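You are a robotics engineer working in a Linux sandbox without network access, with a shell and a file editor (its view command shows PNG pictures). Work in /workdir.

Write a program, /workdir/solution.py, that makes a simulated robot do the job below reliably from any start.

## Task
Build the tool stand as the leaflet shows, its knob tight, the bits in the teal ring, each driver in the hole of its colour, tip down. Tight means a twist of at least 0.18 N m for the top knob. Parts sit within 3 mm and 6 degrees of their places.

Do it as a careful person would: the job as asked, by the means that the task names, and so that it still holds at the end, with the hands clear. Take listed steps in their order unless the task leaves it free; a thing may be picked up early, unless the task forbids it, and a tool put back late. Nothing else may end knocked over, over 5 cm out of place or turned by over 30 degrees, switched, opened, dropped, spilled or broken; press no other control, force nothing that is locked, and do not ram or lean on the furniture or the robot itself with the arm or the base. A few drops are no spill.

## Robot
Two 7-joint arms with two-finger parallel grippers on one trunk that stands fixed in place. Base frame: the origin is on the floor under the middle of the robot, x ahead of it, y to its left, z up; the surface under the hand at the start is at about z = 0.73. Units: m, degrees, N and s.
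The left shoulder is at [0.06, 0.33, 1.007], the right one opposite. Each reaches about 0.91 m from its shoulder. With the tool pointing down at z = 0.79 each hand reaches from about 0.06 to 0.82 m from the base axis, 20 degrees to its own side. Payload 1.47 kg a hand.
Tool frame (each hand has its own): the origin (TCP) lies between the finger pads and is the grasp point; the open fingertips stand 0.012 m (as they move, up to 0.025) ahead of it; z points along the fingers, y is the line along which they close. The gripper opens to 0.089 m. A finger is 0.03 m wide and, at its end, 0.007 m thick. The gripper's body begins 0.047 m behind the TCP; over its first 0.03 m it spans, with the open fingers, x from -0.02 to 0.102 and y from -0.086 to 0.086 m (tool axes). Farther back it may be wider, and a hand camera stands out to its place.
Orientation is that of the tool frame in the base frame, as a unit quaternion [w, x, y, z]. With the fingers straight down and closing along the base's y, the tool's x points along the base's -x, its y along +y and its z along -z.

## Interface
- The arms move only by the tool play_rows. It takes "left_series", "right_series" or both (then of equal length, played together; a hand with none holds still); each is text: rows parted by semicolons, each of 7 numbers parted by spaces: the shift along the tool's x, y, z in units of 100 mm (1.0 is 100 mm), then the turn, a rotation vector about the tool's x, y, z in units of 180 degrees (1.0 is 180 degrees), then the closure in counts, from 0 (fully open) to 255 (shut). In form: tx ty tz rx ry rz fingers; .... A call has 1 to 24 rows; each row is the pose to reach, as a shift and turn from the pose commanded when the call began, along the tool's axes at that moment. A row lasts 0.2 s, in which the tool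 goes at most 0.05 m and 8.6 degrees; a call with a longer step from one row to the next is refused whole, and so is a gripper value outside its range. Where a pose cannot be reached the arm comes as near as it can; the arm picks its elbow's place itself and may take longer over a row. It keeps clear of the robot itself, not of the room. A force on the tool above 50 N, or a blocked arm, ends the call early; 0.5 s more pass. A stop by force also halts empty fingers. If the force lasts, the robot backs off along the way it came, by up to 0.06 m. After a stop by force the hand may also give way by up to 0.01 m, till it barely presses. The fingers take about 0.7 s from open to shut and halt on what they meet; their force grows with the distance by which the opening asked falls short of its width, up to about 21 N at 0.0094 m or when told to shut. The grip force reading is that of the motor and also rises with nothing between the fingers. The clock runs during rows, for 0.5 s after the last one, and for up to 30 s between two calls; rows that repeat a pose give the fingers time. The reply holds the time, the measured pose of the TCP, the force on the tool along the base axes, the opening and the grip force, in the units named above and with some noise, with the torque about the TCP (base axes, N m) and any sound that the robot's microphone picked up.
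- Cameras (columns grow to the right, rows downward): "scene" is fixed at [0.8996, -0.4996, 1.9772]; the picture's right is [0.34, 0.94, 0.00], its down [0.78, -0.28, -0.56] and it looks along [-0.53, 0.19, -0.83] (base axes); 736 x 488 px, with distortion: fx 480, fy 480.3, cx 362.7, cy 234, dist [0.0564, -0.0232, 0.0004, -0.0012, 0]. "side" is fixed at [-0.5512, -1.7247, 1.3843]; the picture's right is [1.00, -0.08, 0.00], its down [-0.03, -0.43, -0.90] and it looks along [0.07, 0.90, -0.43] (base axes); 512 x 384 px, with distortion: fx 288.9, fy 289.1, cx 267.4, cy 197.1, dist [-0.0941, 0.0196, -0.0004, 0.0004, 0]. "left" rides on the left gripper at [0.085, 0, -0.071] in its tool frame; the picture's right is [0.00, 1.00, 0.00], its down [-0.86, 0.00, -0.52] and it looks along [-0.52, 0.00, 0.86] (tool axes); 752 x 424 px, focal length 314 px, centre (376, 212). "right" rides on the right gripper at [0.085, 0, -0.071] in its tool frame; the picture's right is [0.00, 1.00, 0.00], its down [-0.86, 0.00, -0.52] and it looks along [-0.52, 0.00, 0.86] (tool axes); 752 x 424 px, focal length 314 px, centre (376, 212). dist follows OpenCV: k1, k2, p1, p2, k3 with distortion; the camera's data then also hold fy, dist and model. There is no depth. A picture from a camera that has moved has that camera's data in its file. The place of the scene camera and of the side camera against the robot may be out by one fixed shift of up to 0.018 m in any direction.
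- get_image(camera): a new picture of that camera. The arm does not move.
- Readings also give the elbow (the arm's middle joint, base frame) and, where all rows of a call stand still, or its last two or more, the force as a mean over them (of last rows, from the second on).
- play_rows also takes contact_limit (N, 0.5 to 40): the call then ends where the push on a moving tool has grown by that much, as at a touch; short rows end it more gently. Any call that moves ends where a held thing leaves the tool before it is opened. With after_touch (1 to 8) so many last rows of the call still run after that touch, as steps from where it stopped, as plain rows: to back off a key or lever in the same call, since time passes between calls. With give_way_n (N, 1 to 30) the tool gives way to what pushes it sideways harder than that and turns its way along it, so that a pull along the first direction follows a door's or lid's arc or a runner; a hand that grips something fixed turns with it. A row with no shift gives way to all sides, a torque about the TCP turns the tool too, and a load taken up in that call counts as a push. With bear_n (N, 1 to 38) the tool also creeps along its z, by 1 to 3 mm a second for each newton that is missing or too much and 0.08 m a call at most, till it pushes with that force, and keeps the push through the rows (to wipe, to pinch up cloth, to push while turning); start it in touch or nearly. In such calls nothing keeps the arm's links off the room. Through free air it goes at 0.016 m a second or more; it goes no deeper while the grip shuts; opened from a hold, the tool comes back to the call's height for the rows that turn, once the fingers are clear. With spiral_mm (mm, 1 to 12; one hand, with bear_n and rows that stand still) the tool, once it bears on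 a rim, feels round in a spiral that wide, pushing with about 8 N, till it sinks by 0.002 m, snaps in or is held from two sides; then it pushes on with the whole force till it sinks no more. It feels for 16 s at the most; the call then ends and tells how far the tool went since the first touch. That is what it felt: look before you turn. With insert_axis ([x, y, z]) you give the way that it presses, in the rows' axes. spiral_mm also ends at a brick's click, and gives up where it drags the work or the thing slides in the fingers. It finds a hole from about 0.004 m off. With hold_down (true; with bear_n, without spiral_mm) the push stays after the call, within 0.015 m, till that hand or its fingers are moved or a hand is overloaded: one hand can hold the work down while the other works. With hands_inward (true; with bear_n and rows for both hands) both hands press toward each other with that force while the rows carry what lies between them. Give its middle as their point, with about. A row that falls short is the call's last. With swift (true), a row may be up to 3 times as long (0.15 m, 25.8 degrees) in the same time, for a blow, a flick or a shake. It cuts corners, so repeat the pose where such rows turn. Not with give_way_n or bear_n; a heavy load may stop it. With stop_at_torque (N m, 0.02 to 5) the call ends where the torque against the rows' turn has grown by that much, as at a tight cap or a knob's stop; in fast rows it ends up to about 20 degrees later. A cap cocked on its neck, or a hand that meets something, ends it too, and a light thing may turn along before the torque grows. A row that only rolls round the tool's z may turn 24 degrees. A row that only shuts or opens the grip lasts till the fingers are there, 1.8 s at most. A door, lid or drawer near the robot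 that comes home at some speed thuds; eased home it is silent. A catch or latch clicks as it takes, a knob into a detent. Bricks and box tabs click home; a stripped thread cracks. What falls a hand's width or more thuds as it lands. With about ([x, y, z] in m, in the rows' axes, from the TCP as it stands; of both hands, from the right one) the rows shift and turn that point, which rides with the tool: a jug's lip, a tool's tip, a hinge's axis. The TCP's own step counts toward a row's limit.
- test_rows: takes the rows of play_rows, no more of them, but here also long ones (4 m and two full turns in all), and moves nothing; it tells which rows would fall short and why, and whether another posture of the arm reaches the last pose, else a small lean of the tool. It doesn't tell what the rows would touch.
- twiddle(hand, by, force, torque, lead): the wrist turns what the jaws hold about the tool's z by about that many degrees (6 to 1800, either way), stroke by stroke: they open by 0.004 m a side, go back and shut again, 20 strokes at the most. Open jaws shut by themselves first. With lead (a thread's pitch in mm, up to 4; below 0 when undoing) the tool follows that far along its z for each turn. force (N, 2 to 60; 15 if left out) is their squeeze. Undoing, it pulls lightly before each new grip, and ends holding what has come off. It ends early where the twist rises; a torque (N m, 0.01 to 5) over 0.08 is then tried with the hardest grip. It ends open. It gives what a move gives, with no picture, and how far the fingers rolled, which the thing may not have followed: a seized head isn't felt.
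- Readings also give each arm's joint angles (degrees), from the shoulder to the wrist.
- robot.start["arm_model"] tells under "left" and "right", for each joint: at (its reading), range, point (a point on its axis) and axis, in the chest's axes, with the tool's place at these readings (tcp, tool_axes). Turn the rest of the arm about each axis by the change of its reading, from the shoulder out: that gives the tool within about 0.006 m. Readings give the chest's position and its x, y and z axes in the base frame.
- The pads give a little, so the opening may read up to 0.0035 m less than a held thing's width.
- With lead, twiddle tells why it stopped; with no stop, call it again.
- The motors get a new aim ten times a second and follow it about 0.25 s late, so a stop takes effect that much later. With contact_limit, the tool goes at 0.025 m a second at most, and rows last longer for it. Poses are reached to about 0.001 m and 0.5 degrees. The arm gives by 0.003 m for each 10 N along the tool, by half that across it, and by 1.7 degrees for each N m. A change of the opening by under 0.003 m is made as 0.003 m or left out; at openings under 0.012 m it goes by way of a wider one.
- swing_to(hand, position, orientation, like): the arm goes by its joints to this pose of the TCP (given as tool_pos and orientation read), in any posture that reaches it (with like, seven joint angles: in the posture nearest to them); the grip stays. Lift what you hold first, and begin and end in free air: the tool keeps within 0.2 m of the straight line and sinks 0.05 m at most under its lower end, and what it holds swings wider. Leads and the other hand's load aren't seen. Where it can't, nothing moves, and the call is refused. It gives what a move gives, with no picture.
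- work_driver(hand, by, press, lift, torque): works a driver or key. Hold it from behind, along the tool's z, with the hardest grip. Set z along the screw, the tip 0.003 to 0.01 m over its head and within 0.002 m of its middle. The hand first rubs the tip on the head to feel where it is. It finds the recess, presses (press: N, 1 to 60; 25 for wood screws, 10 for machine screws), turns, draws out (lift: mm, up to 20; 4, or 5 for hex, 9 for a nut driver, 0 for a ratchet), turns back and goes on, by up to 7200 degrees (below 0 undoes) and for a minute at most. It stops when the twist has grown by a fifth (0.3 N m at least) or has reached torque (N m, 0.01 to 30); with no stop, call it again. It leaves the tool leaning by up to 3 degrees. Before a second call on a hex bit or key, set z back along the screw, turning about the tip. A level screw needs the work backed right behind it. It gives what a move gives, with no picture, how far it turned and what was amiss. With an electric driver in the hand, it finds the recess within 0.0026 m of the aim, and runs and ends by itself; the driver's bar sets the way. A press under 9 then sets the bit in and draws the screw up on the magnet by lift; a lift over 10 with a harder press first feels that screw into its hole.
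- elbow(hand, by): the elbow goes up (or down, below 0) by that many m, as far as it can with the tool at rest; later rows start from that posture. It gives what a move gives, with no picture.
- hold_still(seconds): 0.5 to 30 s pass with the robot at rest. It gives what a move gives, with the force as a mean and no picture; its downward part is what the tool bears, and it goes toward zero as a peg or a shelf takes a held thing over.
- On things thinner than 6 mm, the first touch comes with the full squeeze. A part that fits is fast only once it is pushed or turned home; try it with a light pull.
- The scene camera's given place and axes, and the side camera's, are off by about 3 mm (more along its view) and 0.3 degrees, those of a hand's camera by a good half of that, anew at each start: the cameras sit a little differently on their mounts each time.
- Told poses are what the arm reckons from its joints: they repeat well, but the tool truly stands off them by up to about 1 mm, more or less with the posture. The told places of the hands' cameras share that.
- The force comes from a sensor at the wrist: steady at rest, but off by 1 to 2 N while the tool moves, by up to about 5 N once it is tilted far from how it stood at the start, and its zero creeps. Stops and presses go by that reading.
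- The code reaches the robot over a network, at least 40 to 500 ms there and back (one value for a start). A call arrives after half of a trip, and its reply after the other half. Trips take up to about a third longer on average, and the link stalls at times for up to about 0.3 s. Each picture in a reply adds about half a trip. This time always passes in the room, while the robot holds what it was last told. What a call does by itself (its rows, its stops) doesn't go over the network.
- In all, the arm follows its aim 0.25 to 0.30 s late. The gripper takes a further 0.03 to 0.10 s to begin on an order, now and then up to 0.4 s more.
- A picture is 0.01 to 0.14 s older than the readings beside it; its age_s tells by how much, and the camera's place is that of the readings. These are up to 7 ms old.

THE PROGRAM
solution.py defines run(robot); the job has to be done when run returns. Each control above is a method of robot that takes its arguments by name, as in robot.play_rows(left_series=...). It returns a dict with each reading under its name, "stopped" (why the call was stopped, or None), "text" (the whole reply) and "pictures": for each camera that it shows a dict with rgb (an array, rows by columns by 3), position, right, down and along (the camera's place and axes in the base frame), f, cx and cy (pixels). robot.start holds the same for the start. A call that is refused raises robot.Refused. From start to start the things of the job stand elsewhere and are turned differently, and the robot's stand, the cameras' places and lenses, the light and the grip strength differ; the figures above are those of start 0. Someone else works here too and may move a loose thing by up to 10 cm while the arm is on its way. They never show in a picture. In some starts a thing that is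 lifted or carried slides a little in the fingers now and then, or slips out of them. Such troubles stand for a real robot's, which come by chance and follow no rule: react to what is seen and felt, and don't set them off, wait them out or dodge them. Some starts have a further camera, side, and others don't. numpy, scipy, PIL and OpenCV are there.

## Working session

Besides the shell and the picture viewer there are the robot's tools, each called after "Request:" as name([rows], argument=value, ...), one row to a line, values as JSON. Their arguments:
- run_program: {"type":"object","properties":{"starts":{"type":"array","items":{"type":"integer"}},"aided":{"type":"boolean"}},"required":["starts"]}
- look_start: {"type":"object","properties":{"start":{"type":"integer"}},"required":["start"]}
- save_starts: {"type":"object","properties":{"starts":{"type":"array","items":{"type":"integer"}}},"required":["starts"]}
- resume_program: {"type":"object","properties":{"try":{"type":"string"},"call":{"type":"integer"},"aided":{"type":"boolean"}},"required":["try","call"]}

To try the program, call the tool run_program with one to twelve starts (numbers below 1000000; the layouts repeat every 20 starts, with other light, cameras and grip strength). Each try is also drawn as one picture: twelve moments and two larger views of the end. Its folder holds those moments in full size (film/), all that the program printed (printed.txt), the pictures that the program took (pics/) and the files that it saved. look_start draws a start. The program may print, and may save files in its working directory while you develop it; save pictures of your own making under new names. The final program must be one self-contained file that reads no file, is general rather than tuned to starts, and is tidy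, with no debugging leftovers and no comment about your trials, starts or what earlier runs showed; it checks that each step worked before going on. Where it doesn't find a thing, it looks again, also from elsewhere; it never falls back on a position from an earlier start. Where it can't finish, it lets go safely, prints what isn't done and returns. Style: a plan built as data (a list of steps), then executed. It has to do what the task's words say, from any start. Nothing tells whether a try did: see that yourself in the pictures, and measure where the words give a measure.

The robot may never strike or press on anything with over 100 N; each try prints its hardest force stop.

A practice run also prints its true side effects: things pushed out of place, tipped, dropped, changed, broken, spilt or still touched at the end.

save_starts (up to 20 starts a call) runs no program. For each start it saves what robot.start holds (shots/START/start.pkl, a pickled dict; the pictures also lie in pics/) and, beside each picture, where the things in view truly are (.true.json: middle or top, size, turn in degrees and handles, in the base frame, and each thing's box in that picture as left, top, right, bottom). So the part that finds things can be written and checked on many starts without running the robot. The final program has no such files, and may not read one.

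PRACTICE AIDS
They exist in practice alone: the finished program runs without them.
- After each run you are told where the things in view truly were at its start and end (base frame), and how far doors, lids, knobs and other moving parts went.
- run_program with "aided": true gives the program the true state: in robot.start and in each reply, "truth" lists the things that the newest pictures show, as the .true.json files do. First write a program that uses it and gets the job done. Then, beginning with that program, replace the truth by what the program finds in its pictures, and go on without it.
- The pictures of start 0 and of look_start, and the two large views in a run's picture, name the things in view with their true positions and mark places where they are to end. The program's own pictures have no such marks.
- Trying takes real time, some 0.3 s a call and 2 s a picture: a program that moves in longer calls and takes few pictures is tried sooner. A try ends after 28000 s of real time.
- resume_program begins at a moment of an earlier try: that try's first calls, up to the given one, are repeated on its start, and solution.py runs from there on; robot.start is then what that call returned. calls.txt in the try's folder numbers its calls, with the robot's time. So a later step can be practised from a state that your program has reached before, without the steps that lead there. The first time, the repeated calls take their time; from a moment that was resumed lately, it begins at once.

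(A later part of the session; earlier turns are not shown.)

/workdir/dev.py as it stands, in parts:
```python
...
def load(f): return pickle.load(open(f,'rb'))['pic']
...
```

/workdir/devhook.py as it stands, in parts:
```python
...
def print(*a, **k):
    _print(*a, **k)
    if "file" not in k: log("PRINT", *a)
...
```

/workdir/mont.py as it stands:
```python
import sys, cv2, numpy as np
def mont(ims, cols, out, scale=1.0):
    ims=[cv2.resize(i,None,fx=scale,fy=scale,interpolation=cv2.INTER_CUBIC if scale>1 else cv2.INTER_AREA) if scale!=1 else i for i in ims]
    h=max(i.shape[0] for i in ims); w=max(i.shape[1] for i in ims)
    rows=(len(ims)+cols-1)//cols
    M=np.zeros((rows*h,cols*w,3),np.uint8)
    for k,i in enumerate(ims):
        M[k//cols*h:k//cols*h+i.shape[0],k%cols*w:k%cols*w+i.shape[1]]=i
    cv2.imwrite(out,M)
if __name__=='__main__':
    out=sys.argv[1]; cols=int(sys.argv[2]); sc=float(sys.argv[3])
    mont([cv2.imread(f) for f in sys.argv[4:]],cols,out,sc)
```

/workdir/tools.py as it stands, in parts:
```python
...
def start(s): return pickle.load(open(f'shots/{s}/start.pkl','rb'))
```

```bash
cd /workdir && cat src/e_bench.py src/f_skills.py; cat build.py devhook.py
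```

```text
# ---------------------------------------------------------------- the bench and what is on it

@dataclass(eq=False)
class Part(Body):
    name: str = ""
    kind: Kind = None
    state: str = "loose"


def new_part(name, kind, pose=None, state="loose"):
    return Part(kind.shape, pose, name, kind, state)


class Relief:
    """The height of everything on the bench; what stays above it can come and go straight up."""
    CELL, CORNER, SIZE = 2 * MM, np.array([0.0, -0.8]), (500, 800)

    def __init__(self, bodies, post, leaflet):
        x, y = (self.CORNER[k] + self.CELL * np.arange(self.SIZE[k]) for k in (0, 1))
        self.heights = np.full(self.SIZE, TABLE, np.float32)
        if post is not None:
            self.heights[:, np.abs(y - post[1]) > 0.40] += 0.035
            self.heights[:, np.abs(y - post[1]) > 0.52] += 0.07
        self.heights = np.maximum(self.heights, TABLE + np.clip(2 * (x - leaflet), 0, 0.3)[:, None]).astype(np.float32)
        solids = [carry(body.pose, corners) for body in bodies for corners in body.shape.corners]
        for corners in solids:
            layer = np.zeros(self.SIZE, np.float32)
            outline = np.round((corners[:, 1::-1] - self.CORNER[::-1]) / self.CELL).astype(np.int32)
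            cv2.fillConvexPoly(layer, cv2.convexHull(outline), float(corners[:, 2].max()))
            np.maximum(self.heights, layer, out=self.heights)
        self.widened = {}

    def shortfall(self, points, margin):
        """How far these points must rise to clear all that stands within a margin of them."""
        cells = round(margin / self.CELL)
        if cells not in self.widened:
            disc = cv2.getStructuringElement(cv2.MORPH_ELLIPSE, (2 * cells + 1,) * 2)
            self.widened[cells] = cv2.dilate(self.heights, disc)
        index = np.clip(np.round((points[:, :2] - self.CORNER) / self.CELL).astype(int), 0, np.array(self.SIZE) - 1)
        return float(np.max(self.widened[cells][index[:, 0], index[:, 1]] - points[:, 2]))

    def crowding(self, points):
        """0 with room all round, more where it is tight, infinite where the points would touch."""
        if self.shortfall(points, 2 * MM) > -1 * MM:
            return np.inf
        return sum(cost for margin, cost in ((6 * MM, 4), (12 * MM, 1.5), (24 * MM, 0.5))
                   if self.shortfall(points, margin) > -1 * MM)


class Bench:
    def __init__(self, robot):
        self.robot = robot
        self.arms = [Arm(robot, side) for side in ("left", "right")]
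        self.base, self.rack = new_part("base", BASE, state="fixed"), new_part("rack", RACK, state="fixed")
        self.parts = {name: new_part(name, kind) for name, kind in LOOSE_PARTS.items()}
        self.base_seen_by = {}

    @property
    def post(self):
        return None if self.base.pose is None else self.base.pose[:3, 3]

    def bodies(self, *left_out):
        return [body for body in (self.base, self.rack, *self.parts.values())
                if body.pose is not None and body.state != "held" and body not in left_out]

    def relief(self, *left_out):
        """The leaflet leans back from behind the post, and from behind whatever lies there."""
        if self.post is None:
            return Relief([], None, 0.55)
        backs = [part.pose[0, 3] + part.kind.radius * MM for part in left_out if part.pose is not None]
        return Relief(self.bodies(*left_out), self.post, max([self.post[0] + 0.11, *backs]))

    # ------------------------------------------------------------ moving about

    def route(self, arm, start, end, wound, relief, points):
        """Poses from start to end: straight up, over whatever is in the way, straight down."""
        sweep = arm.sweep(start, end, wound)
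        way = [start] + between(start, end, sweep, stride=0.01, twist=4)
        needed = np.array([pose[2, 3] + max(0, relief.shortfall(carry(pose, points), 12 * MM) + 0.015) for pose in way])
        needed = np.maximum(needed, np.maximum(np.r_[needed[1:], 0], np.r_[0, needed[:-1]]))
        heights = np.minimum(np.maximum.accumulate(needed), np.maximum.accumulate(needed[::-1])[::-1])
        for order in (slice(None), slice(None, None, -1)):
            slope = 0.02 * np.arange(len(way))
            heights[order] = np.maximum.accumulate(heights[order] + slope) - slope
        way = [raised(pose, height - pose[2, 3]) for pose, height in zip(way, heights)]
        poses = [start]
        for pose, following in zip(way, way[1:] + [None]):
            if len(poses) == 1 or following is None or not within_a_row(poses[-1], following):
                poses += between(poses[-1], pose)
        return poses[1:] + between(poses[-1], end)

    def outline(self, arm, opening=None):
        """Points on the hand and on what it holds, in the tool's frame."""
        points = hand_points(arm.opening if opening is None else opening)
        if arm.load is not None:
            points = np.r_[points, carry(arm.hold, surface_points(arm.load.shape))]
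        return points

    def travel(self, arm, end, opening=None, near=()):
        for other in self.arms:
            if other is not arm and np.linalg.norm(other.pose[:2, 3] - end[:2, 3]) < 0.42 and not self.resting(other):
                self.rest(other)
        points = self.outline(arm)
        if opening is not None:
            points = np.r_[points, hand_points(opening)]
            arm.set_opening(opening)
        wound = arm.winding(arm.pose, arm.joints[6] + 170)
        stop = arm.follow(self.route(arm, arm.pose, end, wound, self.relief(*near), points))
        if stop:
            raise Mishap(f"the {arm.side} arm stopped on its way: {stop}")

    def resting(self, arm):
        return np.linalg.norm(arm.pose[:3, 3] - arm.rest_pose[:3, 3]) < 0.02

    def rest(self, arm):
        wound = arm.winding(arm.pose, arm.joints[6] + 170)
        arm.follow(self.route(arm, arm.pose, arm.rest_pose, wound, self.relief(), self.outline(arm)))

    # ------------------------------------------------------------ finding things

    def look(self, arm):
        return arm.look().balance((0.5, 0.0) if self.post is None else self.post)

    def spot(self, part, pictures, places):
        """Looks for an upright part at these places; keeps its pose if it is clearly there."""
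        kind, others, best = part.kind, self.bodies(part), (0.62, None)
        for picture in pictures:
            for pose in search(kind, [np.eye(4)], places, picture):
                pose = fit(kind.shape, pose, [picture], (4, 4, 0.3, 0.1, 0.1, 3), reaches=(3, 1.5), turning=False).pose
                if self.overlaps(part, pose):
                    continue
                if kind.keyed:
                    pose = best_turn(kind.shape, pose, [picture], others)
                found = fit(kind.shape, pose, [picture], (4, 4, 0.5, 0.1, 0.1, 4), others, reaches=(3, 2, 1, 1))
                tint = colour_match(np.median(picture.colours(carry(found.pose, kind.shape.spots)), 0), kind.colour)
                merit = found.support * (0.5 + 0.5 * tint) * min(1, found.points / 50)
                if merit > best[0]:
                    best = merit, found.pose
        if best[1] is not None:
            part.pose = best[1]
        return best[1] is not None

    def overlaps(self, part, pose):
        return any(np.linalg.norm(other.pose[:2, 3] - pose[:2, 3]) < 0.8 * (other.kind.radius + part.kind.radius) * MM
                   for other in self.bodies(part, self.rack) if other.kind not in (BIT, DRIVER))

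    def views(self):
        """Poses from which the bench can be overlooked, the most useful first."""
        left, right = self.arms
        for arm, x, y, z, heading, tilt in [
                (left, -0.10, 0.15, 1.00, 0, 15), (right, -0.10, -0.19, 1.00, 0, 15),
                (right, 0.0, -0.33, 0.98, 25, 5), (left, -0.03, 0.06, 0.98, -25, 5),
                (right, -0.17, -0.08, 0.97, 0, 20), (left, -0.17, 0.25, 0.97, 10, 20),
                (right, -0.05, -0.10, 0.99, -40, 0), (left, -0.02, 0.28, 0.97, 0, 10)]:
            pose = tool_at((self.post[0] + x, self.post[1] + y, z), heading, tilt)
            if arm.strain(pose) < np.inf:
                yield arm, pose

    def find_loose(self, wanted):
        """Looks from one place after another until all these parts are found."""
        places = grid(self.post, (-0.25, 0.2), (-0.40, 0.40), 3 * MM)
        for part in wanted:
            part.pose = None
        for arm, pose in self.views():
            self.travel(arm, pose, FULL_OPENING)
            picture = self.look(arm)
            for part in wanted:
                if part.pose is None:
                    self.spot(part, [picture], places)
            if all(part.pose is not None for part in wanted):
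                return

    def find_fixtures(self):
        shots = {arm: [self.robot.start["pictures"][arm.side]] for arm in self.arms}
        places = grid((0, 0), (0.25, 0.75), (-0.45, 0.35), 3 * MM)
        for x, y, tilt in ((0.38, 0.2, 12), (0.30, 0.15, 15), (0.46, 0.15, 5)):
            pictures = []
            for arm in self.arms:
                arm.set_opening(FULL_OPENING)
                arm.move(raised(arm.pose, max(0, 1.0 - arm.pose[2, 3])), tool_at((x, y * arm.sense, 1.03), 0, tilt))
                shots[arm].append(arm.shoot())
                arm.mount = measure_mount(shots[arm])
                pictures.append(Picture(shots[arm][-1], arm.mount, arm.opening).balance((0.5, 0.0)))
            for fixture in (self.base, self.rack):
                if fixture.pose is None:
                    self.spot(fixture, pictures, places)
            if self.base.pose is not None and self.rack.pose is not None:
                break
        else:
            raise Mishap("the base or the rack was not found")
        for k, place in enumerate(RACK_BITS):
            self.parts[f"bit {k + 1}"] = new_part(f"bit {k + 1}", BIT, self.slot(place), "racked")
        for k, place in enumerate(RACK_DRIVERS):
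            self.parts[f"driver {k + 1}"] = new_part(f"driver {k + 1}", DRIVER, self.slot(place), "racked")

    def slot(self, place):
        return self.rack.pose @ shift(*np.array([*place, RACK_FLOOR]) * MM)

    def base_for(self, arm):
        """The base's pose as this arm finds it from close by."""
        if arm not in self.base_seen_by:
            pictures = []
            for swing in (-25, 35):
                heading = arm.bearing(shift(*self.post) @ DOWN) + arm.sense * (25 + swing)
                self.travel(arm, tool_at(self.post + [*polar(-0.025, heading), 0.165], heading, -8), FULL_OPENING)
                pictures.append(self.look(arm))
            found = fit(BASE.shape, self.base.pose, pictures, (3, 3, 1, 0.05, 0.05, 2), self.bodies(self.base))
            if found.support < 0.5:
                raise Mishap("the base is not clearly seen")
            self.base_seen_by[arm] = found.pose
        return self.base_seen_by[arm]


def within_a_row(a, b):
    step = step_between(a, b)
    return np.linalg.norm(step[:3]) < 0.036 and np.degrees(np.linalg.norm(step[3:])) < 8.1


def surface_points(shape):
    corners = np.concatenate(shape.corners)
    return np.r_[corners, corners * (0.7, 0.7, 1), corners * (0.35, 0.35, 1)]


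LOOSE_PARTS = {"well disc": WELL_DISC, "colour disc": COLOUR_DISC, "teal ring": BIT_RING,
               "spacer tube": SPACER, "knob": KNOB}


# ---------------------------------------------------------------- handling parts

@dataclass(frozen=True)
class Seat:
    """Where a part belongs: a place (mm) on a host, and how far above it the part begins to go in."""
    host: str
    place: tuple
    depth: float


@dataclass
class Transfer:
    arm: Arm
    tilt: float
    pick_turn: float
    place_turn: float


def grasp(kind, about, tilt):
    """The tool's pose on a part, in the part's frame."""
    height = (kind.reach + 16 * abs(np.sin(np.radians(tilt)))) * MM
    return tool_at((0, 0, height), about, tilt) @ shift(z=-fingertip(kind.width * MM))


def gape(kind):
    """The opening with which the fingers come down on a part."""
    return (kind.width + (10 if kind in (BIT, DRIVER) else 18)) * MM


def let_go_width(kind):
    return (kind.width + 9) * MM


def choose_transfer(bench, part, goal, depth, tilts):
    """The easiest way to take a part and bring it to a goal, or None."""
    kind, relief = part.kind, bench.relief(part)
    wide, narrow = hand_points(gape(kind)), hand_points(let_go_width(kind))
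    turns = np.arange(0, 360, 10)
    options = []
    for tilt in tilts:
        grasps = [grasp(kind, about, tilt) for about in turns]
        picks, places = [part.pose @ g for g in grasps], [goal @ g for g in grasps]
        at_pick = np.array([relief.crowding(carry(pose, wide)) for pose in picks])
        at_place = np.array([relief.crowding(carry(pose, narrow)) for pose in places])
        for arm in bench.arms:
            taking = at_pick + [arm.strain(pose) + arm.strain(raised(pose, 0.06)) for pose in picks]
            placing = at_place + [arm.strain(pose) + arm.strain(raised(pose, depth * MM + 0.02)) for pose in places]
            extra = abs(tilt) / 10 + 0.5 * bench.resting(arm)
            pairs = [(k, k) for k in range(len(turns))] if kind.keyed else \
                itertools.product(np.argsort(taking)[:6], np.argsort(placing)[:6])
            options += [(taking[i] + placing[j] + extra, Transfer(arm, tilt, turns[i], turns[j])) for i, j in pairs]
    options = sorted((option for option in options if option[0] < np.inf), key=lambda option: option[0])
    log("options", [(round(c, 1), t.arm.side, t.tilt, int(t.pick_turn), int(t.place_turn)) for c, t in options[:3]])
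    for _, transfer in options[:12]:
        arm = transfer.arm
        pick = part.pose @ grasp(kind, transfer.pick_turn, transfer.tilt)
        place = goal @ grasp(kind, transfer.place_turn, transfer.tilt)
        over = raised(place, depth * MM + 0.015)
        loaded = np.r_[narrow, carry(inverse(pick) @ part.pose, surface_points(kind.shape))]
        poses = bench.route(arm, arm.pose, pick, arm.winding(arm.pose, arm.joints[6] + 170), relief, wide)
        poses += bench.route(arm, pick, over, arm.winding(pick), relief, loaded) + between(over, place)
        if arm.can_follow(poses):
            return transfer
        log("cannot follow", transfer.pick_turn, transfer.place_turn)
    return None


def refit(bench, part, picture, doubt):
    found = fit(part.shape, part.pose, [picture], doubt, bench.bodies(part) + held_bodies(bench))
    log("refit", part.name, (step_between(part.pose, found.pose) * SC).round(2), round(found.support, 2), found.points)
    return found


def held_bodies(bench):
    return [Body(arm.load.shape, arm.pose @ arm.hold) for arm in bench.arms if arm.load is not None]


def pick(bench, part, transfer):
    arm, kind = transfer.arm, part.kind
    on_part = grasp(kind, transfer.pick_turn, transfer.tilt)
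    bench.travel(arm, raised(part.pose @ on_part, (kind.height - kind.reach) * MM + 0.03), gape(kind), near=[part])
    picture = bench.look(arm)
    if part.state == "racked":
        found = refit(bench, bench.rack, picture, (2, 2, 0.5, 0.05, 0.05, 0.3))
        part.pose = found.pose @ inverse(bench.rack.pose) @ part.pose
    else:
        found = refit(bench, part, picture, (3, 3, 0.5, 0.1, 0.1, 2 if kind.keyed else 0.01))
        if found.support < 0.6:
            raise Mishap(f"the {part.name} is not where it was")
        part.pose = found.pose
    target = part.pose @ on_part
    arm.move(raised(target, (kind.height - kind.reach + 4) * MM))
    if arm.move(target, stride=4 * MM, contact_limit=6):
        raise Mishap(f"the fingers met something on their way to the {part.name}")
    arm.grip(0)
    log("gripped", arm.opening, arm.force)
    if abs(arm.opening - kind.width * MM) > 3.5 * MM:
        raise Mishap(f"the fingers missed the {part.name}")
    part.state, arm.load = "held", part
    arm.hold = inverse(on_part) if kind.keyed else inverse(grasp(kind, 0, transfer.tilt))
    arm.hold[:3, 3] = (inverse(arm.pose) @ part.pose)[:3, 3] * (1, 0, 1)
    arm.move(raised(arm.pose, 0.056 if kind is DRIVER else 0.015), stride=0.01)
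    check_hold(bench, arm, bench.look(arm))


def check_hold(bench, arm, picture):
    part = arm.load
    doubt = (2, 2, 2, 2, 2, 2) if part.kind.keyed else (2, 0.2, 1, 0.3, 2, 0.01)
    blockers = picture.blockers
    picture.blockers = [Body(finger_shape(part.kind.width * MM + 2 * MM), picture.tool)]
    found = fit(part.shape, picture.tool @ arm.hold, [picture], doubt)
    picture.blockers = blockers
    log("hold", part.name, (step_between(picture.tool @ arm.hold, found.pose) * SC).round(2), round(found.support, 2), found.points)
    if part.kind is not BIT:
        arm.hold = inverse(picture.tool) @ found.pose


def seat_pose(bench, seat, arm=None):
    if seat.host == "base":
        host = bench.base.pose if arm is None else bench.base_for(arm)
    else:
        host = bench.parts[seat.host].pose
    return host @ shift(*np.array(seat.place) * MM)


def bring(bench, transfer, seat):
    """Carries the held part to just above its seat; returns the tool's pose with the part seated."""
    arm, part = transfer.arm, transfer.arm.load
    spin = np.eye(4) if part.kind.keyed else turn(Z, transfer.place_turn)
    seated = lambda: seat_pose(bench, seat, arm) @ spin @ inverse(arm.hold)
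    bench.travel(arm, raised(seated(), seat.depth * MM + 0.015))
    picture = bench.look(arm)
    check_hold(bench, arm, picture)
    if seat.host != "base":
        host = bench.parts[seat.host]
        host.pose = refit(bench, host, picture, (1.5, 1.5, 1, 0.1, 0.1, 2)).pose
    return seated()


def let_go(bench, arm, state):
    part = arm.load
    part.pose, part.state, arm.load = arm.pose @ arm.hold, state, None
    arm.grip(let_go_width(part.kind))
    arm.move(raised(arm.pose, (part.kind.height - part.kind.reach) * MM + 0.01), stride=0.01)


def lower(arm, seated, depth):
    arm.move(raised(seated, (depth + 3) * MM))
    poses = between(arm.pose, raised(seated, 3 * MM), stride=(1.5 if depth < 20 else 3) * MM)
    poses += between(poses[-1], raised(seated, -3 * MM), stride=1 * MM)
    stop = arm.follow(poses, contact_limit=6)
    log("lower", stop, (arm.pose[:3, 3] - seated[:3, 3]) / MM, arm.force, arm.torque)
    return (arm.pose[2, 3] - seated[2, 3]) / MM


def take(bench, part, seat, tilts):
    transfer = choose_transfer(bench, part, seat_pose(bench, seat), seat.depth, tilts)
    if transfer is None:
        raise Mishap(f"no grasp for the {part.name}")
    if seat.host == "base":
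        bench.base_for(transfer.arm)
    pick(bench, part, transfer)
    return transfer


def insert(bench, step):
    part = bench.parts[step.part]
    transfer = take(bench, part, step.seat, step.tilts)
    arm = transfer.arm
    seated = bring(bench, transfer, step.seat)
    if lower(arm, seated, step.seat.depth) > 3:
        bench.look(arm)
        raise Mishap(f"the {part.name} did not go home")
    let_go(bench, arm, "placed")
    part.pose = seat_pose(bench, step.seat, arm)
    bench.travel(arm, raised(arm.pose, 0.02), near=[part])
    picture = bench.look(arm)
    if part.kind.keyed:
        part.pose = refit(bench, part, picture, (1, 1, 2, 0.1, 0.1, 2)).pose


def screw_on(bench, step):
    part = bench.parts[step.part]
    transfer = take(bench, part, step.seat, step.tilts)
    arm = transfer.arm
    seated = bring(bench, transfer, step.seat)
    lower(arm, seated, step.seat.depth)
    for _ in range(3):
        reply = arm.read(bench.robot.twiddle(hand=arm.side, by=1800, force=15, torque=0.25, lead=1.25))
        log(reply["text"][-900:], (arm.pose[:3, 3] - seated[:3, 3]) / MM)
        if "stop" in reply["text"]:
            break
    let_go(bench, arm, "placed")
    part.pose = seat_pose(bench, step.seat, arm)
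    bench.look(arm)


# ---------------------------------------------------------------- the plan

@dataclass(frozen=True)
class Step:
    action: callable
    part: str
    seat: Seat
    tilts: tuple = (0, -15)


def on_post(height):
    return Seat("base", (0, 0, BASE_TOP + height), STUD_TOP - BASE_TOP - height)


PLAN = [
    Step(insert, "well disc", on_post(0), tilts=(-27,)),
    Step(insert, "spacer tube", on_post(28)),
    Step(insert, "colour disc", on_post(58)),
    Step(insert, "teal ring", on_post(80)),
    Step(screw_on, "knob", Seat("teal ring", (0, 0, 22), 8), tilts=(0,)),
    *[Step(insert, f"bit {k + 1}", Seat("teal ring", (*BIT_HOLES[k], 2), 8)) for k in range(6)],
    *[Step(insert, f"driver {k + 1}", Seat("colour disc", (*DRIVER_HOLES[k], -55), 61)) for k in range(8)],
]


def run(robot):
    bench = Bench(robot)
    bench.find_fixtures()
    bench.find_loose([bench.parts[name] for name in LOOSE_PARTS])
    for step in PLAN:
        log("==", step.part)
        step.action(bench, step)
    for arm in bench.arms:
        bench.rest(arm)
import glob,sys,re
s=''.join(open(f).read() for f in sorted(glob.glob('/workdir/src/[a-z]_*.py')))
if 'final' in sys.argv:
    s=''.join(l for l in s.splitlines(True) if not l.strip().startswith('log('))
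else:
    s+=open('/workdir/devhook.py').read()
    for a in sys.argv[1:]: s+='\n'+open(a).read()
open('/workdir/solution.py','w').write(s); compile(s,'solution.py','exec')


# ================= development hook
import pickle as _pk, time as _time, traceback as _tb
SC = np.array([1e3] * 3 + [57.3] * 3)
np.set_printoptions(suppress=True, precision=2, linewidth=200)
_f = open("log.txt", "w")
def log(*a):
    print(*a, file=_f, flush=True)
class _Rec:
    def __init__(s, r):
        s.r, s.start, s.Refused, s.n, s.last = r, r.start, r.Refused, 0, r.start
    def __getattr__(s, name):
        def call(**kw):
            rep = getattr(s.r, name)(**kw); s.n += 1
            if name == "get_image":
                c = kw["camera"]
                p = dict(rep["pictures"][c]); p["rgb"] = cv2.imencode(".png", p["rgb"])[1]
                _pk.dump({"pic": p, "opening": s.last.get(c + "_opening"), "mount": _B[0].arms[c == "right"].mount if _B else None,
                          "truth": rep.get("truth"), "world": {b.name: (b.pose, b.state) for b in [_B[0].base, _B[0].rack, *_B[0].parts.values()]},
                          "hold": _B[0].arms[c == "right"].hold}, open(f"p{s.n:03d}.pkl", "wb"))
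                log(f"   #{s.n} pic {c}")
            elif name != "test_rows":
                s.last = rep
                h = kw.get("hand") or ("left" if "left_series" in kw else "right")
                extra = [l for l in rep["text"].split("\n") if not l.startswith(("time", "left_", "right_", "chest")) and "joints allow" not in l]
                rows = kw.get(h + "_series", "").count(";") + 1
                log(f"   #{s.n} t{rep['time']:.0f} {name[:4]}{rows} {h[0]} {rep[h+'_tool_pos']} o{rep[h+'_opening']} F{rep[h+'_wrist_force']} J{[round(j) for j in rep[h+'_joint angles']]}", rep["stopped"] or "", *extra)
            else:
                if "fall short" in rep["text"]: log(f"   #{s.n} test", rep["text"][:200])
            return rep
        return call
_B = []
_init = Bench.__init__
def _init2(s, r):
    _init(s, r); _B.append(s)
Bench.__init__ = _init2
_run = run
_print = print
def print(*a, **k):
    _print(*a, **k)
    if "file" not in k: log("PRINT", *a)
def run(robot):
    t = _time.time(); c = _time.process_time()
    try:
        _run(_Rec(robot))
    except Exception:
        log(_tb.format_exc()); print(_tb.format_exc()[-600:])
    log("real", round(_time.time() - t), "cpu", round(_time.process_time() - c))
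```

```bash
cd /workdir; ls runs runs/006_start0 | head -80; cut -c1-230 runs/006_start0/log.txt | tail -70
```

```text
runs:
002_start3
003_start3
004_start3
005_start3
006_start0

runs/006_start0:
calls.txt
film
film.png
log.txt
p002.pkl
p004.pkl
p006.pkl
p008.pkl
p011.pkl
p014.pkl
p023.pkl
p025.pkl
p027.pkl
p032.pkl
p034.pkl
p041.pkl
p044.pkl
p049.pkl
p051.pkl
p058.pkl
p061.pkl
p066.pkl
p068.pkl
p075.pkl
p087.pkl
p092.pkl
p095.pkl
p101.pkl
pics
printed.txt
solution.py
   #90 t140 play2 l [0.4183, -0.2533, 0.7701] o0.0317 F[0.0, 0.4, 0.3] J[42, 50, 23, 84, -38, 40, -128] 
gripped 0.0317 [0.  0.4 0.3]
   #91 t141 play2 l [0.4183, -0.2535, 0.7848] o0.0317 F[0.0, 0.4, -0.7] J[42, 49, 24, 84, -38, 42, -129] 
   #92 pic left
hold teal ring [ 0.22  0.35 -0.19  0.02  0.44 -0.3 ] 0.84 237
   #93 t146 play24 l [0.536, -0.0731, 0.8735] o0.0317 F[0.3, -0.4, -0.7] J[41, 52, -4, 54, 6, 90, 9] 
   #94 t149 play12 l [0.5923, 0.0152, 0.9127] o0.0317 F[0.1, 0.0, -0.7] J[39, 33, -18, 83, 26, 69, 73] 
   #95 pic left
hold teal ring [ 0.03  0.07 -0.1   0.21 -0.09 -0.08] 0.7 237
   #96 t151 play1 l [0.5922, 0.0144, 0.9012] o0.0317 F[-0.3, 0.5, -0.7] J[39, 34, -18, 83, 27, 68, 73] 
   #97 t155 play17 l [0.5922, 0.0135, 0.8681] o0.0317 F[-1.1, 0.7, 3.2] J[38, 36, -17, 85, 28, 64, 72] 
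lower None [-0.14 -0.82 -0.16] [-1.1  0.7  3.2] [ 0.    0.08 -0.01]
   #98 t156 play2 l [0.5922, 0.0135, 0.8681] o0.04 F[-0.2, 0.1, 0.0] J[39, 36, -17, 85, 28, 64, 72] 
   #99 t157 play2 l [0.5919, 0.0138, 0.8852] o0.04 F[0.1, 0.2, 0.1] J[39, 35, -17, 84, 27, 66, 72] 
   #100 t158 play3 l [0.592, 0.0135, 0.905] o0.04 F[0.1, 0.2, 0.1] J[38, 34, -17, 82, 26, 69, 73] 
   #101 pic left
refit teal ring [ 0.28 -0.6  -0.09 -0.01  0.02  0.39] 0.87 290
== knob
options [(np.float64(0.0), 'left', 0, 0, 0), (np.float64(0.0), 'left', 0, 0, 10), (np.float64(0.0), 'left', 0, 0, 20)]
   #102 test left hand would fall short: row 14, 15, 16, 17, 18, 19, 20, 21, 22, 23, 24 (row 14: joint 7 at its end (1 is at the shoulder); short by 0.002 m and 57.0 degrees; another posture of the arm reaches the
cannot follow 0 0
   #103 test left hand would fall short: row 14, 15, 16, 17, 18, 19, 20, 21, 22, 23, 24 (row 14: joint 7 at its end (1 is at the shoulder); short by 0.002 m and 57.0 degrees; another posture of the arm reaches the
cannot follow 0 10
   #104 test left hand would fall short: row 14, 15, 16, 17, 18, 19, 20, 21, 22, 23, 24 (row 14: joint 7 at its end (1 is at the shoulder); short by 0.002 m and 57.0 degrees; another posture of the arm reaches the
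cannot follow 0 20
   #105 test left hand would fall short: row 14, 15, 16, 17, 18, 19, 20, 21 (row 14: joint 7 at its end (1 is at the shoulder); short by 0.002 m and 57.0 degrees; another posture of the arm reaches the last pose)
cannot follow 0 350
   #106 test left hand would fall short: row 14, 15, 16, 17, 18, 19, 20, 21, 22, 23, 24 (row 14: joint 7 at its end (1 is at the shoulder); short by 0.003 m and 64.0 degrees; another posture of the arm reaches the
cannot follow 10 0
   #107 test left hand would fall short: row 14, 15, 16, 17, 18, 19, 20, 21, 22, 23, 24 (row 14: joint 7 at its end (1 is at the shoulder); short by 0.003 m and 64.0 degrees; another posture of the arm reaches the
cannot follow 10 10
   #108 test left hand would fall short: row 14, 15, 16, 17, 18, 19, 20, 21, 22, 23, 24 (row 14: joint 7 at its end (1 is at the shoulder); short by 0.003 m and 64.0 degrees; another posture of the arm reaches the
cannot follow 10 20
   #109 test left hand would fall short: row 14, 15, 16, 17, 18, 19, 20, 21 (row 14: joint 7 at its end (1 is at the shoulder); short by 0.003 m and 64.0 degrees; another posture of the arm reaches the last pose)
cannot follow 10 350
   #110 test left hand would fall short: row 13, 14, 15, 16, 17, 23, 24 (row 13: joint 7 at its end (1 is at the shoulder); short by 0.001 m and 64.0 degrees; another posture of the arm reaches the last pose)
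cannot follow 340 0
   #111 test left hand would fall short: row 13, 14, 15, 16, 17, 22, 23, 24 (row 13: joint 7 at its end (1 is at the shoulder); short by 0.001 m and 64.0 degrees; another posture of the arm reaches the last pose)
cannot follow 340 10
   #112 test left hand would fall short: row 13, 14, 15, 16, 17, 21, 22, 23, 24 (row 13: joint 7 at its end (1 is at the shoulder); short by 0.001 m and 64.0 degrees; another posture of the arm reaches the last po
cannot follow 340 20
   #113 test left hand would fall short: row 13, 14, 15, 16, 17 (row 13: joint 7 at its end (1 is at the shoulder); short by 0.001 m and 64.0 degrees; another posture of the arm reaches the last pose)
cannot follow 340 350
Traceback (most recent call last):
  File "solution.py", line 1165, in run
    _run(_Rec(robot))
    ~~~~^^^^^^^^^^^^^
  File "solution.py", line 1117, in run
    step.action(bench, step)
    ~~~~~~~~~~~^^^^^^^^^^^^^
  File "solution.py", line 1072, in screw_on
    transfer = take(bench, part, step.seat, step.tilts)
  File "solution.py", line 1047, in take
    raise Mishap(f"no grasp for the {part.name}")
<run_path>.Mishap: no grasp for the knob

PRINT Traceback (most recent call last):
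  File "solution.py", line 1165, in run
    _run(_Rec(robot))
    ~~~~^^^^^^^^^^^^^
  File "solution.py", line 1117, in run
    step.action(bench, step)
    ~~~~~~~~~~~^^^^^^^^^^^^^
  File "solution.py", line 1072, in screw_on
    transfer = take(bench, part, step.seat, step.tilts)
  File "solution.py", line 1047, in take
    raise Mishap(f"no grasp for the {part.name}")
<run_path>.Mishap: no grasp for the knob

real 185 cpu 33
```

View /workdir/start0/pics/000_scene.png

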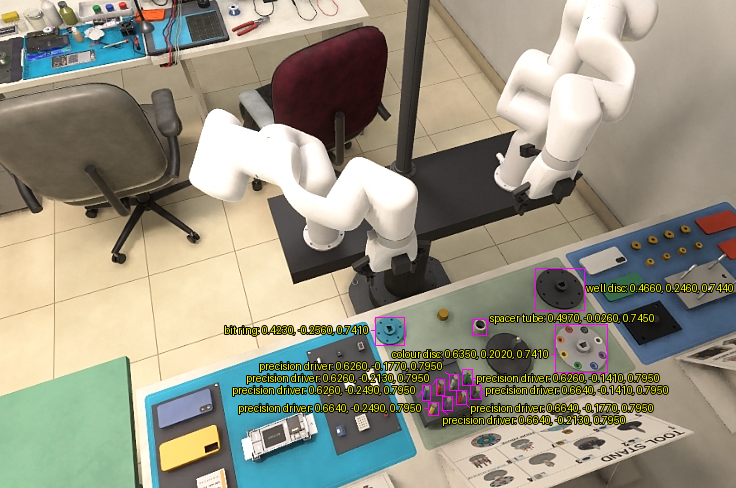

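```bash
cd /workdir && cut -c1-170 runs/006_start0/log.txt | head -125; cat dev.py; python3 -c "
import pickle
d=pickle.load(open('shots/0/start.pkl','rb'))
print(d['arm_model'])
print(d.keys())
"
```

```text
   #1 t2 play4 l [0.3796, 0.1999, 1.0299] o0.089 F[0.2, -0.2, 0.4] J[57, -20, -32, 122, -5, 86, -152] 
   #2 pic left
   #3 t3 play3 r [0.3798, -0.2007, 1.0304] o0.089 F[0.3, -0.2, 0.0] J[97, -40, -58, 120, -25, 93, -131] 
   #4 pic right
   #5 t9 play4 l [0.2992, 0.1502, 1.03] o0.089 F[0.4, -0.3, -0.1] J[60, -27, -23, 129, -1, 88, -140] 
   #6 pic left
   #7 t10 play4 r [0.2994, -0.1495, 1.0296] o0.089 F[0.1, -0.4, -0.1] J[97, -43, -49, 128, -18, 92, -120] 
   #8 pic right
   #9 t16 play12 r [0.3003, -0.4199, 1.04] o0.089 F[0.3, 0.2, 0.0] J[51, -69, -39, 138, -36, 103, -99] 
   #10 t19 play9 l [0.4933, 0.1604, 0.9996] o0.089 F[0.3, -0.2, 0.2] J[51, 12, -36, 98, 11, 88, -167] 
   #11 pic left
   #12 t37 play13 l [0.2994, 0.4196, 1.041] o0.089 F[0.0, -0.1, -0.3] J[25, -54, -29, 140, -23, 90, -118] 
   #13 t40 play13 r [0.493, -0.1804, 0.9992] o0.089 F[0.0, -0.1, 0.1] J[130, -43, -89, 97, -32, 96, -134] 
   #14 pic right
== well disc
options [(np.float64(4.7), 'right', -27, 0, 0), (np.float64(4.7), 'right', -27, 10, 10), (np.float64(4.7), 'right', -27, 20, 20)]
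   #15 test right hand would fall short: row 9, 10, 11, 12, 13, 14, 15, 16, 17 (row 9: joint 1 at its end (1 is at the shoulder); short by 0.01 m and 1.0 degrees; another
cannot follow 0 0
   #16 test right hand would fall short: row 10, 11, 12, 13, 14, 15, 16, 17 (row 10: joint 1 at its end (1 is at the shoulder); short by 0.027 m and 2.0 degrees; another 
cannot follow 10 10
   #17 test right hand would fall short: row 10, 11, 12, 13, 14, 15, 16 (row 10: joint 1 at its end (1 is at the shoulder); short by 0.013 m and 1.0 degrees; another post
cannot follow 20 20
   #18 test right hand would fall short: row 9, 10, 11, 12, 13, 14, 15, 16, 17, 18 (row 9: joint 1 at its end (1 is at the shoulder); short by 0.021 m and 2.0 degrees; an
cannot follow 350 350
   #19 test right hand would fall short: row 11, 12, 13, 14, 15 (row 11: joint 1 at its end (1 is at the shoulder); short by 0.055 m and 6.0 degrees; another posture of t
cannot follow 30 30
   #21 t49 play13 r [0.2996, -0.4195, 1.04] o0.089 F[0.0, 0.1, 0.2] J[50, -68, -38, 138, -36, 102, -100] 
   #22 t54 play19 l [0.5695, 0.0232, 0.8927] o0.089 F[-0.3, 0.0, 0.1] J[19, 23, 14, 102, -7, 48, -175] 
   #23 pic left
   #24 t56 play10 l [0.5699, -0.0027, 0.8959] o0.089 F[0.2, -0.3, 0.0] J[33, 28, 3, 92, -10, 57, -110] 
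   #25 pic left
   #26 t60 play12 l [0.4554, 0.2423, 0.8162] o0.0486 F[0.1, 0.1, -0.1] J[23, -2, -10, 152, -67, 18, -80] 
   #27 pic left
refit well disc [-0.12  0.15  0.18  0.04 -0.11  0.03] 0.9 322
   #28 t61 play1 l [0.457, 0.2411, 0.7903] o0.0486 F[-0.2, 0.2, -0.2] J[22, 4, -11, 150, -78, 15, -70] 
   #29 t63 play6 l [0.4564, 0.2421, 0.7701] o0.0486 F[-0.1, 0.1, -0.1] J[22, 8, -11, 148, -84, 14, -63] 
   #30 t64 play2 l [0.4564, 0.2421, 0.7701] o0.0317 F[-0.2, -0.3, -0.1] J[22, 8, -11, 148, -84, 14, -63] 
gripped 0.0317 [-0.2 -0.3 -0.1]
   #31 t65 play2 l [0.4557, 0.2424, 0.7846] o0.0317 F[-0.1, 0.0, -1.6] J[22, 5, -11, 150, -78, 15, -70] 
   #32 pic left
hold well disc [-0.35 -0.19  0.   -0.2  -0.55  0.15] 0.7 277
   #33 t69 play13 l [0.5807, 0.0058, 0.9139] o0.0317 F[-0.3, 0.2, -1.9] J[36, 22, 2, 103, -34, 45, -100] 
   #34 pic left
hold well disc [ 0.1   0.02  0.06  0.03 -0.06 -0.03] 0.74 277
   #35 t70 play1 l [0.5798, 0.0061, 0.9023] o0.0317 F[-0.2, -0.2, -1.6] J[36, 22, 2, 104, -34, 44, -100] 
   #36 t75 play24 l [0.5804, 0.006, 0.8311] o0.0317 F[0.2, -0.3, -1.5] J[36, 29, 1, 106, -39, 37, -94] 
   #37 t80 play21 l [0.5806, 0.006, 0.7881] o0.0317 F[-2.6, 0.4, 2.9] J[38, 34, -1, 106, -43, 33, -88] 
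lower None [ 0.12 -0.03 -0.18] [-2.6  0.4  2.9] [-0.13 -0.09  0.02]
   #38 t81 play2 l [0.5805, 0.0061, 0.7881] o0.04 F[-0.2, -0.2, 0.1] J[38, 34, -1, 106, -43, 33, -88] 
   #39 t82 play3 l [0.5798, 0.0062, 0.8115] o0.04 F[-0.4, 0.2, -0.2] J[37, 31, 0, 106, -41, 35, -91] 
   #40 t84 play5 l [0.5809, 0.0061, 0.8327] o0.04 F[-0.2, 0.1, 0.1] J[36, 29, 2, 105, -40, 38, -93] 
   #41 pic left
refit well disc [ 0.28  0.23 -0.18  0.01 -0.05  0.17] 0.85 293
== spacer tube
options [(np.float64(1.5), 'left', 0, 10, 80), (np.float64(1.5), 'left', 0, 20, 80), (np.float64(1.6), 'left', 0, 30, 80)]
   #43 t87 play9 l [0.497, -0.0262, 0.8127] o0.0499 F[0.1, -0.2, -0.1] J[23, 30, 18, 104, -12, 48, -122] 
   #44 pic left
refit spacer tube [-0.37 -0.8   0.02  0.01 -0.01  0.  ] 0.83 117
   #45 t88 play1 l [0.4969, -0.0252, 0.7868] o0.0499 F[0.3, 0.1, 0.0] J[25, 32, 16, 106, -12, 44, -123] 
   #46 t90 play4 l [0.4972, -0.0275, 0.7725] o0.0499 F[-0.1, -0.1, 0.1] J[25, 34, 16, 105, -13, 42, -123] 
   #47 t91 play2 l [0.4976, -0.0273, 0.7729] o0.032 F[0.1, 0.3, 2.4] J[25, 34, 15, 105, -13, 42, -122] 
gripped 0.032 [0.1 0.3 2.4]
   #48 t92 play2 l [0.4975, -0.0273, 0.7871] o0.032 F[-0.3, -0.1, -0.2] J[25, 32, 16, 105, -12, 44, -123] 
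   #49 pic left
hold spacer tube [ 0.42  0.08 -0.1   0.   -0.61 -0.  ] 0.77 117
   #50 t95 play11 l [0.5903, 0.0101, 0.9168] o0.032 F[-0.1, -0.2, -0.2] J[27, 32, 5, 82, -2, 66, -68] 
   #51 pic left
hold spacer tube [-0.3  -0.07  0.62  0.02 -0.34 -0.  ] 0.76 117
   #52 t96 play1 l [0.5893, 0.0105, 0.9045] o0.032 F[-0.2, 0.0, -0.1] J[27, 31, 5, 85, -2, 63, -68] 
   #53 t101 play24 l [0.5897, 0.0099, 0.834] o0.032 F[0.1, 0.2, 0.2] J[27, 36, 5, 88, -2, 55, -68] 
   #54 t104 play11 l [0.5901, 0.0101, 0.819] o0.032 F[-2.1, -1.5, 4.1] J[27, 38, 5, 89, -3, 53, -68] 
lower None [-0.09 -0.23 -0.26] [-2.1 -1.5  4.1] [0.02 0.1  0.  ]
   #55 t106 play2 l [0.5901, 0.0101, 0.819] o0.0413 F[-0.1, 0.2, 0.0] J[27, 38, 5, 89, -3, 53, -68] 
   #56 t107 play3 l [0.5904, 0.0101, 0.8377] o0.0413 F[-0.2, 0.0, 0.0] J[27, 36, 5, 89, -3, 55, -68] 
   #57 t109 play3 l [0.5909, 0.0098, 0.8589] o0.0413 F[0.3, -0.1, 0.6] J[26, 34, 6, 87, -3, 58, -68] 
   #58 pic left
== colour disc
options [(np.float64(1.5), 'left', 0, 90, 90), (np.float64(2.0), 'left', 0, 10, 10), (np.float64(2.0), 'left', 0, 20, 20)]
   #60 t111 play9 l [0.6354, 0.2021, 0.8048] o0.0493 F[-0.1, -0.1, 0.3] J[12, 34, 1, 98, -1, 48, -75] 
   #61 pic left
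refit colour disc [-0.52 -0.2  -0.19 -0.02  0.    0.03] 0.81 449
   #62 t112 play1 l [0.6339, 0.201, 0.7786] o0.0493 F[0.1, -0.1, -0.1] J[12, 36, 1, 99, -1, 45, -75] 
   #63 t114 play5 l [0.6363, 0.2012, 0.7627] o0.0493 F[-0.1, -0.2, 0.2] J[12, 38, 1, 98, -1, 44, -75] 
   #64 t115 play2 l [0.6356, 0.2011, 0.7623] o0.032 F[0.2, -0.1, 0.1] J[12, 38, 1, 98, -1, 44, -75] 
gripped 0.032 [ 0.2 -0.1  0.1]
   #65 t116 play2 l [0.6358, 0.2012, 0.7771] o0.032 F[0.1, 0.1, -1.0] J[11, 37, 1, 98, -1, 45, -75] 
   #66 pic left
hold colour disc [-0.   -0.71  0.37  0.01 -0.07  0.04] 0.76 403
   #67 t119 play11 l [0.5891, 0.0092, 0.9059] o0.032 F[-0.2, -0.1, -0.9] J[28, 32, 4, 83, -3, 65, -57] 
   #68 pic left
hold colour disc [-0.01 -0.03  0.02 -0.04 -0.07 -0.01] 0.8 403
   #69 t120 play1 l [0.59, 0.0103, 0.8939] o0.032 F[0.0, 0.0, -0.8] J[28, 33, 4, 84, -3, 64, -58] 
   #70 t126 play24 l [0.5898, 0.0096, 0.8385] o0.032 F[-0.7, 0.5, 1.7] J[28, 36, 4, 88, -3, 56, -57] 
   #71 t127 play1 l [0.5898, 0.0097, 0.8385] o0.032 F[-0.2, 0.2, 0.7] J[28, 36, 4, 88, -3, 56, -57] stopped in row 1 (left hand): the force on the tool changed by as much
lower stopped in row 1 (left hand): the force on the tool changed by as much as was asked; the commanded pose now lies on the row's line, as far along as the tool got [-0
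   #72 t128 play2 l [0.5898, 0.0097, 0.8384] o0.04 F[0.2, 0.3, 0.1] J[28, 36, 4, 88, -3, 56, -57] 
   #73 t129 play3 l [0.5899, 0.0095, 0.861] o0.04 F[-0.1, 0.2, -0.1] J[28, 35, 5, 86, -3, 59, -57] 
   #74 t130 play3 l [0.5903, 0.0094, 0.8816] o0.04 F[0.1, 0.3, 0.1] J[28, 34, 5, 85, -3, 62, -57] 
   #75 pic left
refit colour disc [ 0.14  0.   -0.57 -0.02  0.03  0.04] 0.79 402
== teal ring
options [(np.float64(1.7), 'right', 0, 270, 270), (np.float64(1.7), 'right', 0, 260, 260), (np.float64(1.8), 'right', 0, 250, 250)]
   #76 test right hand would fall short: row 19, 20, 21, 22, 23, 24 (row 19: the arm would meet the other arm; short by 0.009 m and 2.0 degrees; no clear posture reaches 
cannot follow 270 270
   #77 test right hand would fall short: row 19, 20, 21, 22, 23, 24 (row 19: the arm would meet the other arm; short by 0.009 m and 2.0 degrees; no clear posture reaches 
cannot follow 260 260
   #78 test right hand would fall short: row 19, 20, 21, 22, 23, 24 (row 19: the arm would meet the other arm; short by 0.009 m and 2.0 degrees; no clear posture reaches 
cannot follow 250 250
   #79 test right hand would fall short: row 19, 20, 21, 22, 23, 24 (row 19: the arm would meet the other arm; short by 0.011 m and 3.0 degrees; no clear posture reaches 
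cannot follow 240 240
   #80 test right hand would fall short: row 19, 20, 21, 22, 23, 24 (row 19: the arm would meet the other arm; short by 0.009 m and 2.0 degrees; no clear posture reaches 
cannot follow 280 280
   #81 test right hand would fall short: row 19, 20, 21, 22, 23, 24 (row 19: the arm would meet the other arm; short by 0.011 m and 3.0 degrees; no clear posture reaches 
cannot follow 230 230
   #82 test right hand would fall short: row 19, 20, 21, 22, 23, 24 (row 19: the arm would meet the other arm; short by 0.011 m and 3.0 degrees; no clear posture reaches 
cannot follow 290 290
   #83 test right hand would fall short: row 19, 20, 21, 22, 23, 24 (row 19: the arm would meet the other arm; short by 0.011 m and 3.0 degrees; no clear posture reaches 
cannot follow 220 220
   #84 test right hand would fall short: row 19, 20, 21, 22, 23, 24 (row 19: the arm would meet the other arm; short by 0.011 m and 3.0 degrees; no clear posture reaches 
cannot follow 210 210
   #86 t136 play19 l [0.4175, -0.2542, 0.8079] o0.0493 F[-0.1, 0.3, 0.1] J[41, 46, 25, 84, -36, 44, -130] 
   #87 pic left
refit teal ring [-0.49  0.58  1.33 -0.06  0.01 -0.19] 0.91 293
   #88 t137 play1 l [0.4167, -0.2533, 0.7836] o0.0493 F[0.3, 0.2, 0.0] J[42, 49, 24, 84, -38, 41, -129] 
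   #89 t138 play4 l [0.4182, -0.2534, 0.7699] o0.0493 F[0.1, 0.1, -0.1] J[42, 50, 23, 84, -38, 40, -128] 
import glob, cv2, numpy as np, pickle
from mont import mont
exec(''.join(open(f).read() for f in sorted(glob.glob('src/[a-d]_*.py'))))
def load(f): return pickle.load(open(f,'rb'))['pic']
def draw(pic,items,k=3,pad=15,gain=1.5,box=None):
    im=(255*(np.clip(pic.rgb[...,::-1],0,255)/255)**(1/gain)).astype(np.uint8)
    U=[pic.trace(pic.edges_of(s,p),p)[0] for s,p in items]; U=np.concatenate(U) if U else np.zeros((0,2))
    if box is None:
        lo=np.maximum(U.min(0)-pad,0).astype(int); hi=(U.max(0)+pad).astype(int)
    else: lo,hi=np.array(box[:2]),np.array(box[2:])
    im=cv2.resize(im[lo[1]:hi[1],lo[0]:hi[0]],None,fx=k,fy=k,interpolation=cv2.INTER_CUBIC)
    for u in U: cv2.circle(im,tuple((((u-lo+0.5)*k-0.5)*16).astype(int).tolist()),14,(0,0,255),-1,cv2.LINE_AA,4)
    return im[::-1,::-1].copy()
{'left': {'at': [60.95, -22.18, -22.09, 119.79, -8.3, 80.98, -138.35], 'range': [[-175.0, 175.0], [-116.0, 118.0], [-175.0, 175.0], [-3.0, 181.0], [-175.0, 175.0], [-95.0, 178.0], [-175.0, 175.0]], 'point': [[0.06, 0.33, 0.0], [0.06, 0.33, 0.0], [0.0063, 0.4267, 0.2713], [0.0454, 0.3969, 0.2897], [0.3145, 0.1724, 0.3119], [0.3145, 0.1724, 0.3119], [0.3714, 0.1219, 0.2149]], 'axis': [[0.0, 0.0, -1.0], [0.8742, 0.4856, 0.0], [0.1833, -0.33, -0.926], [0.6409, 0.7544, -0.142], [-0.738, 0.6564, 0.1564], [0.6647, 0.7471, 0.0007], [-0.0008, -0.0002, 1.0]], 'slides': [False, False, False, False, False, False, False], 'tcp': [0.3715, 0.122, 0.0651], 'tool_axes': [[-1.0, 0.0002, -0.0008], [0.0002, 1.0, 0.0002], [0.0008, 0.0002, -1.0]]}, 'right': {'at': [87.28, -48.99, -52.16, 123.41, -36.62, 91.44, -133.99], 'range': [[-175.0, 175.0], [-116.0, 118.0], [-175.0, 175.0], [-3.0, 181.0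], [-175.0, 175.0], [-95.0, 178.0], [-175.0, 175.0]], 'point': [[0.06, -0.33, 0.0], [0.06, -0.33, 0.0], [0.0495, -0.5509, 0.1923], [0.0919, -0.5317, 0.2166], [0.3618, -0.3185, 0.2873], [0.3618, -0.3185, 0.2873], [0.4146, -0.2638, 0.1903]], 'axis': [[0.0, 0.0, 1.0], [-0.9989, 0.0474, 0.0], [-0.0358, -0.7538, 0.6562], [-0.5882, 0.5467, 0.596], [0.6941, 0.7195, 0.025], [-0.7197, 0.6943, -0.0004], [0.0002, -0.0003, -1.0]], 'slides': [False, False, False, False, False, False, False], 'tcp': [0.4147, -0.2639, 0.0405], 'tool_axes': [[-1.0, -0.0004, -0.0002], [-0.0004, 1.0, -0.0003], [0.0002, -0.0003, -1.0]]}}
dict_keys(['stopped', 'text', 'time', 'left_tool_pos', 'left_orientation', 'left_wrist_force', 'left_wrist_torque', 'left_opening', 'left_finger_force', 'left_joint angles', 'left_elbow', 'right_tool_pos', 'right_orientation', 'right_wrist_force', 'right_wrist_torque', 'right_opening', 'right_finger_force', 'right_joint angles', 'right_elbow', 'chest position', 'chest axes', 'pictures', 'arm_model'])
```

View /workdir/runs/006_start0/film.png

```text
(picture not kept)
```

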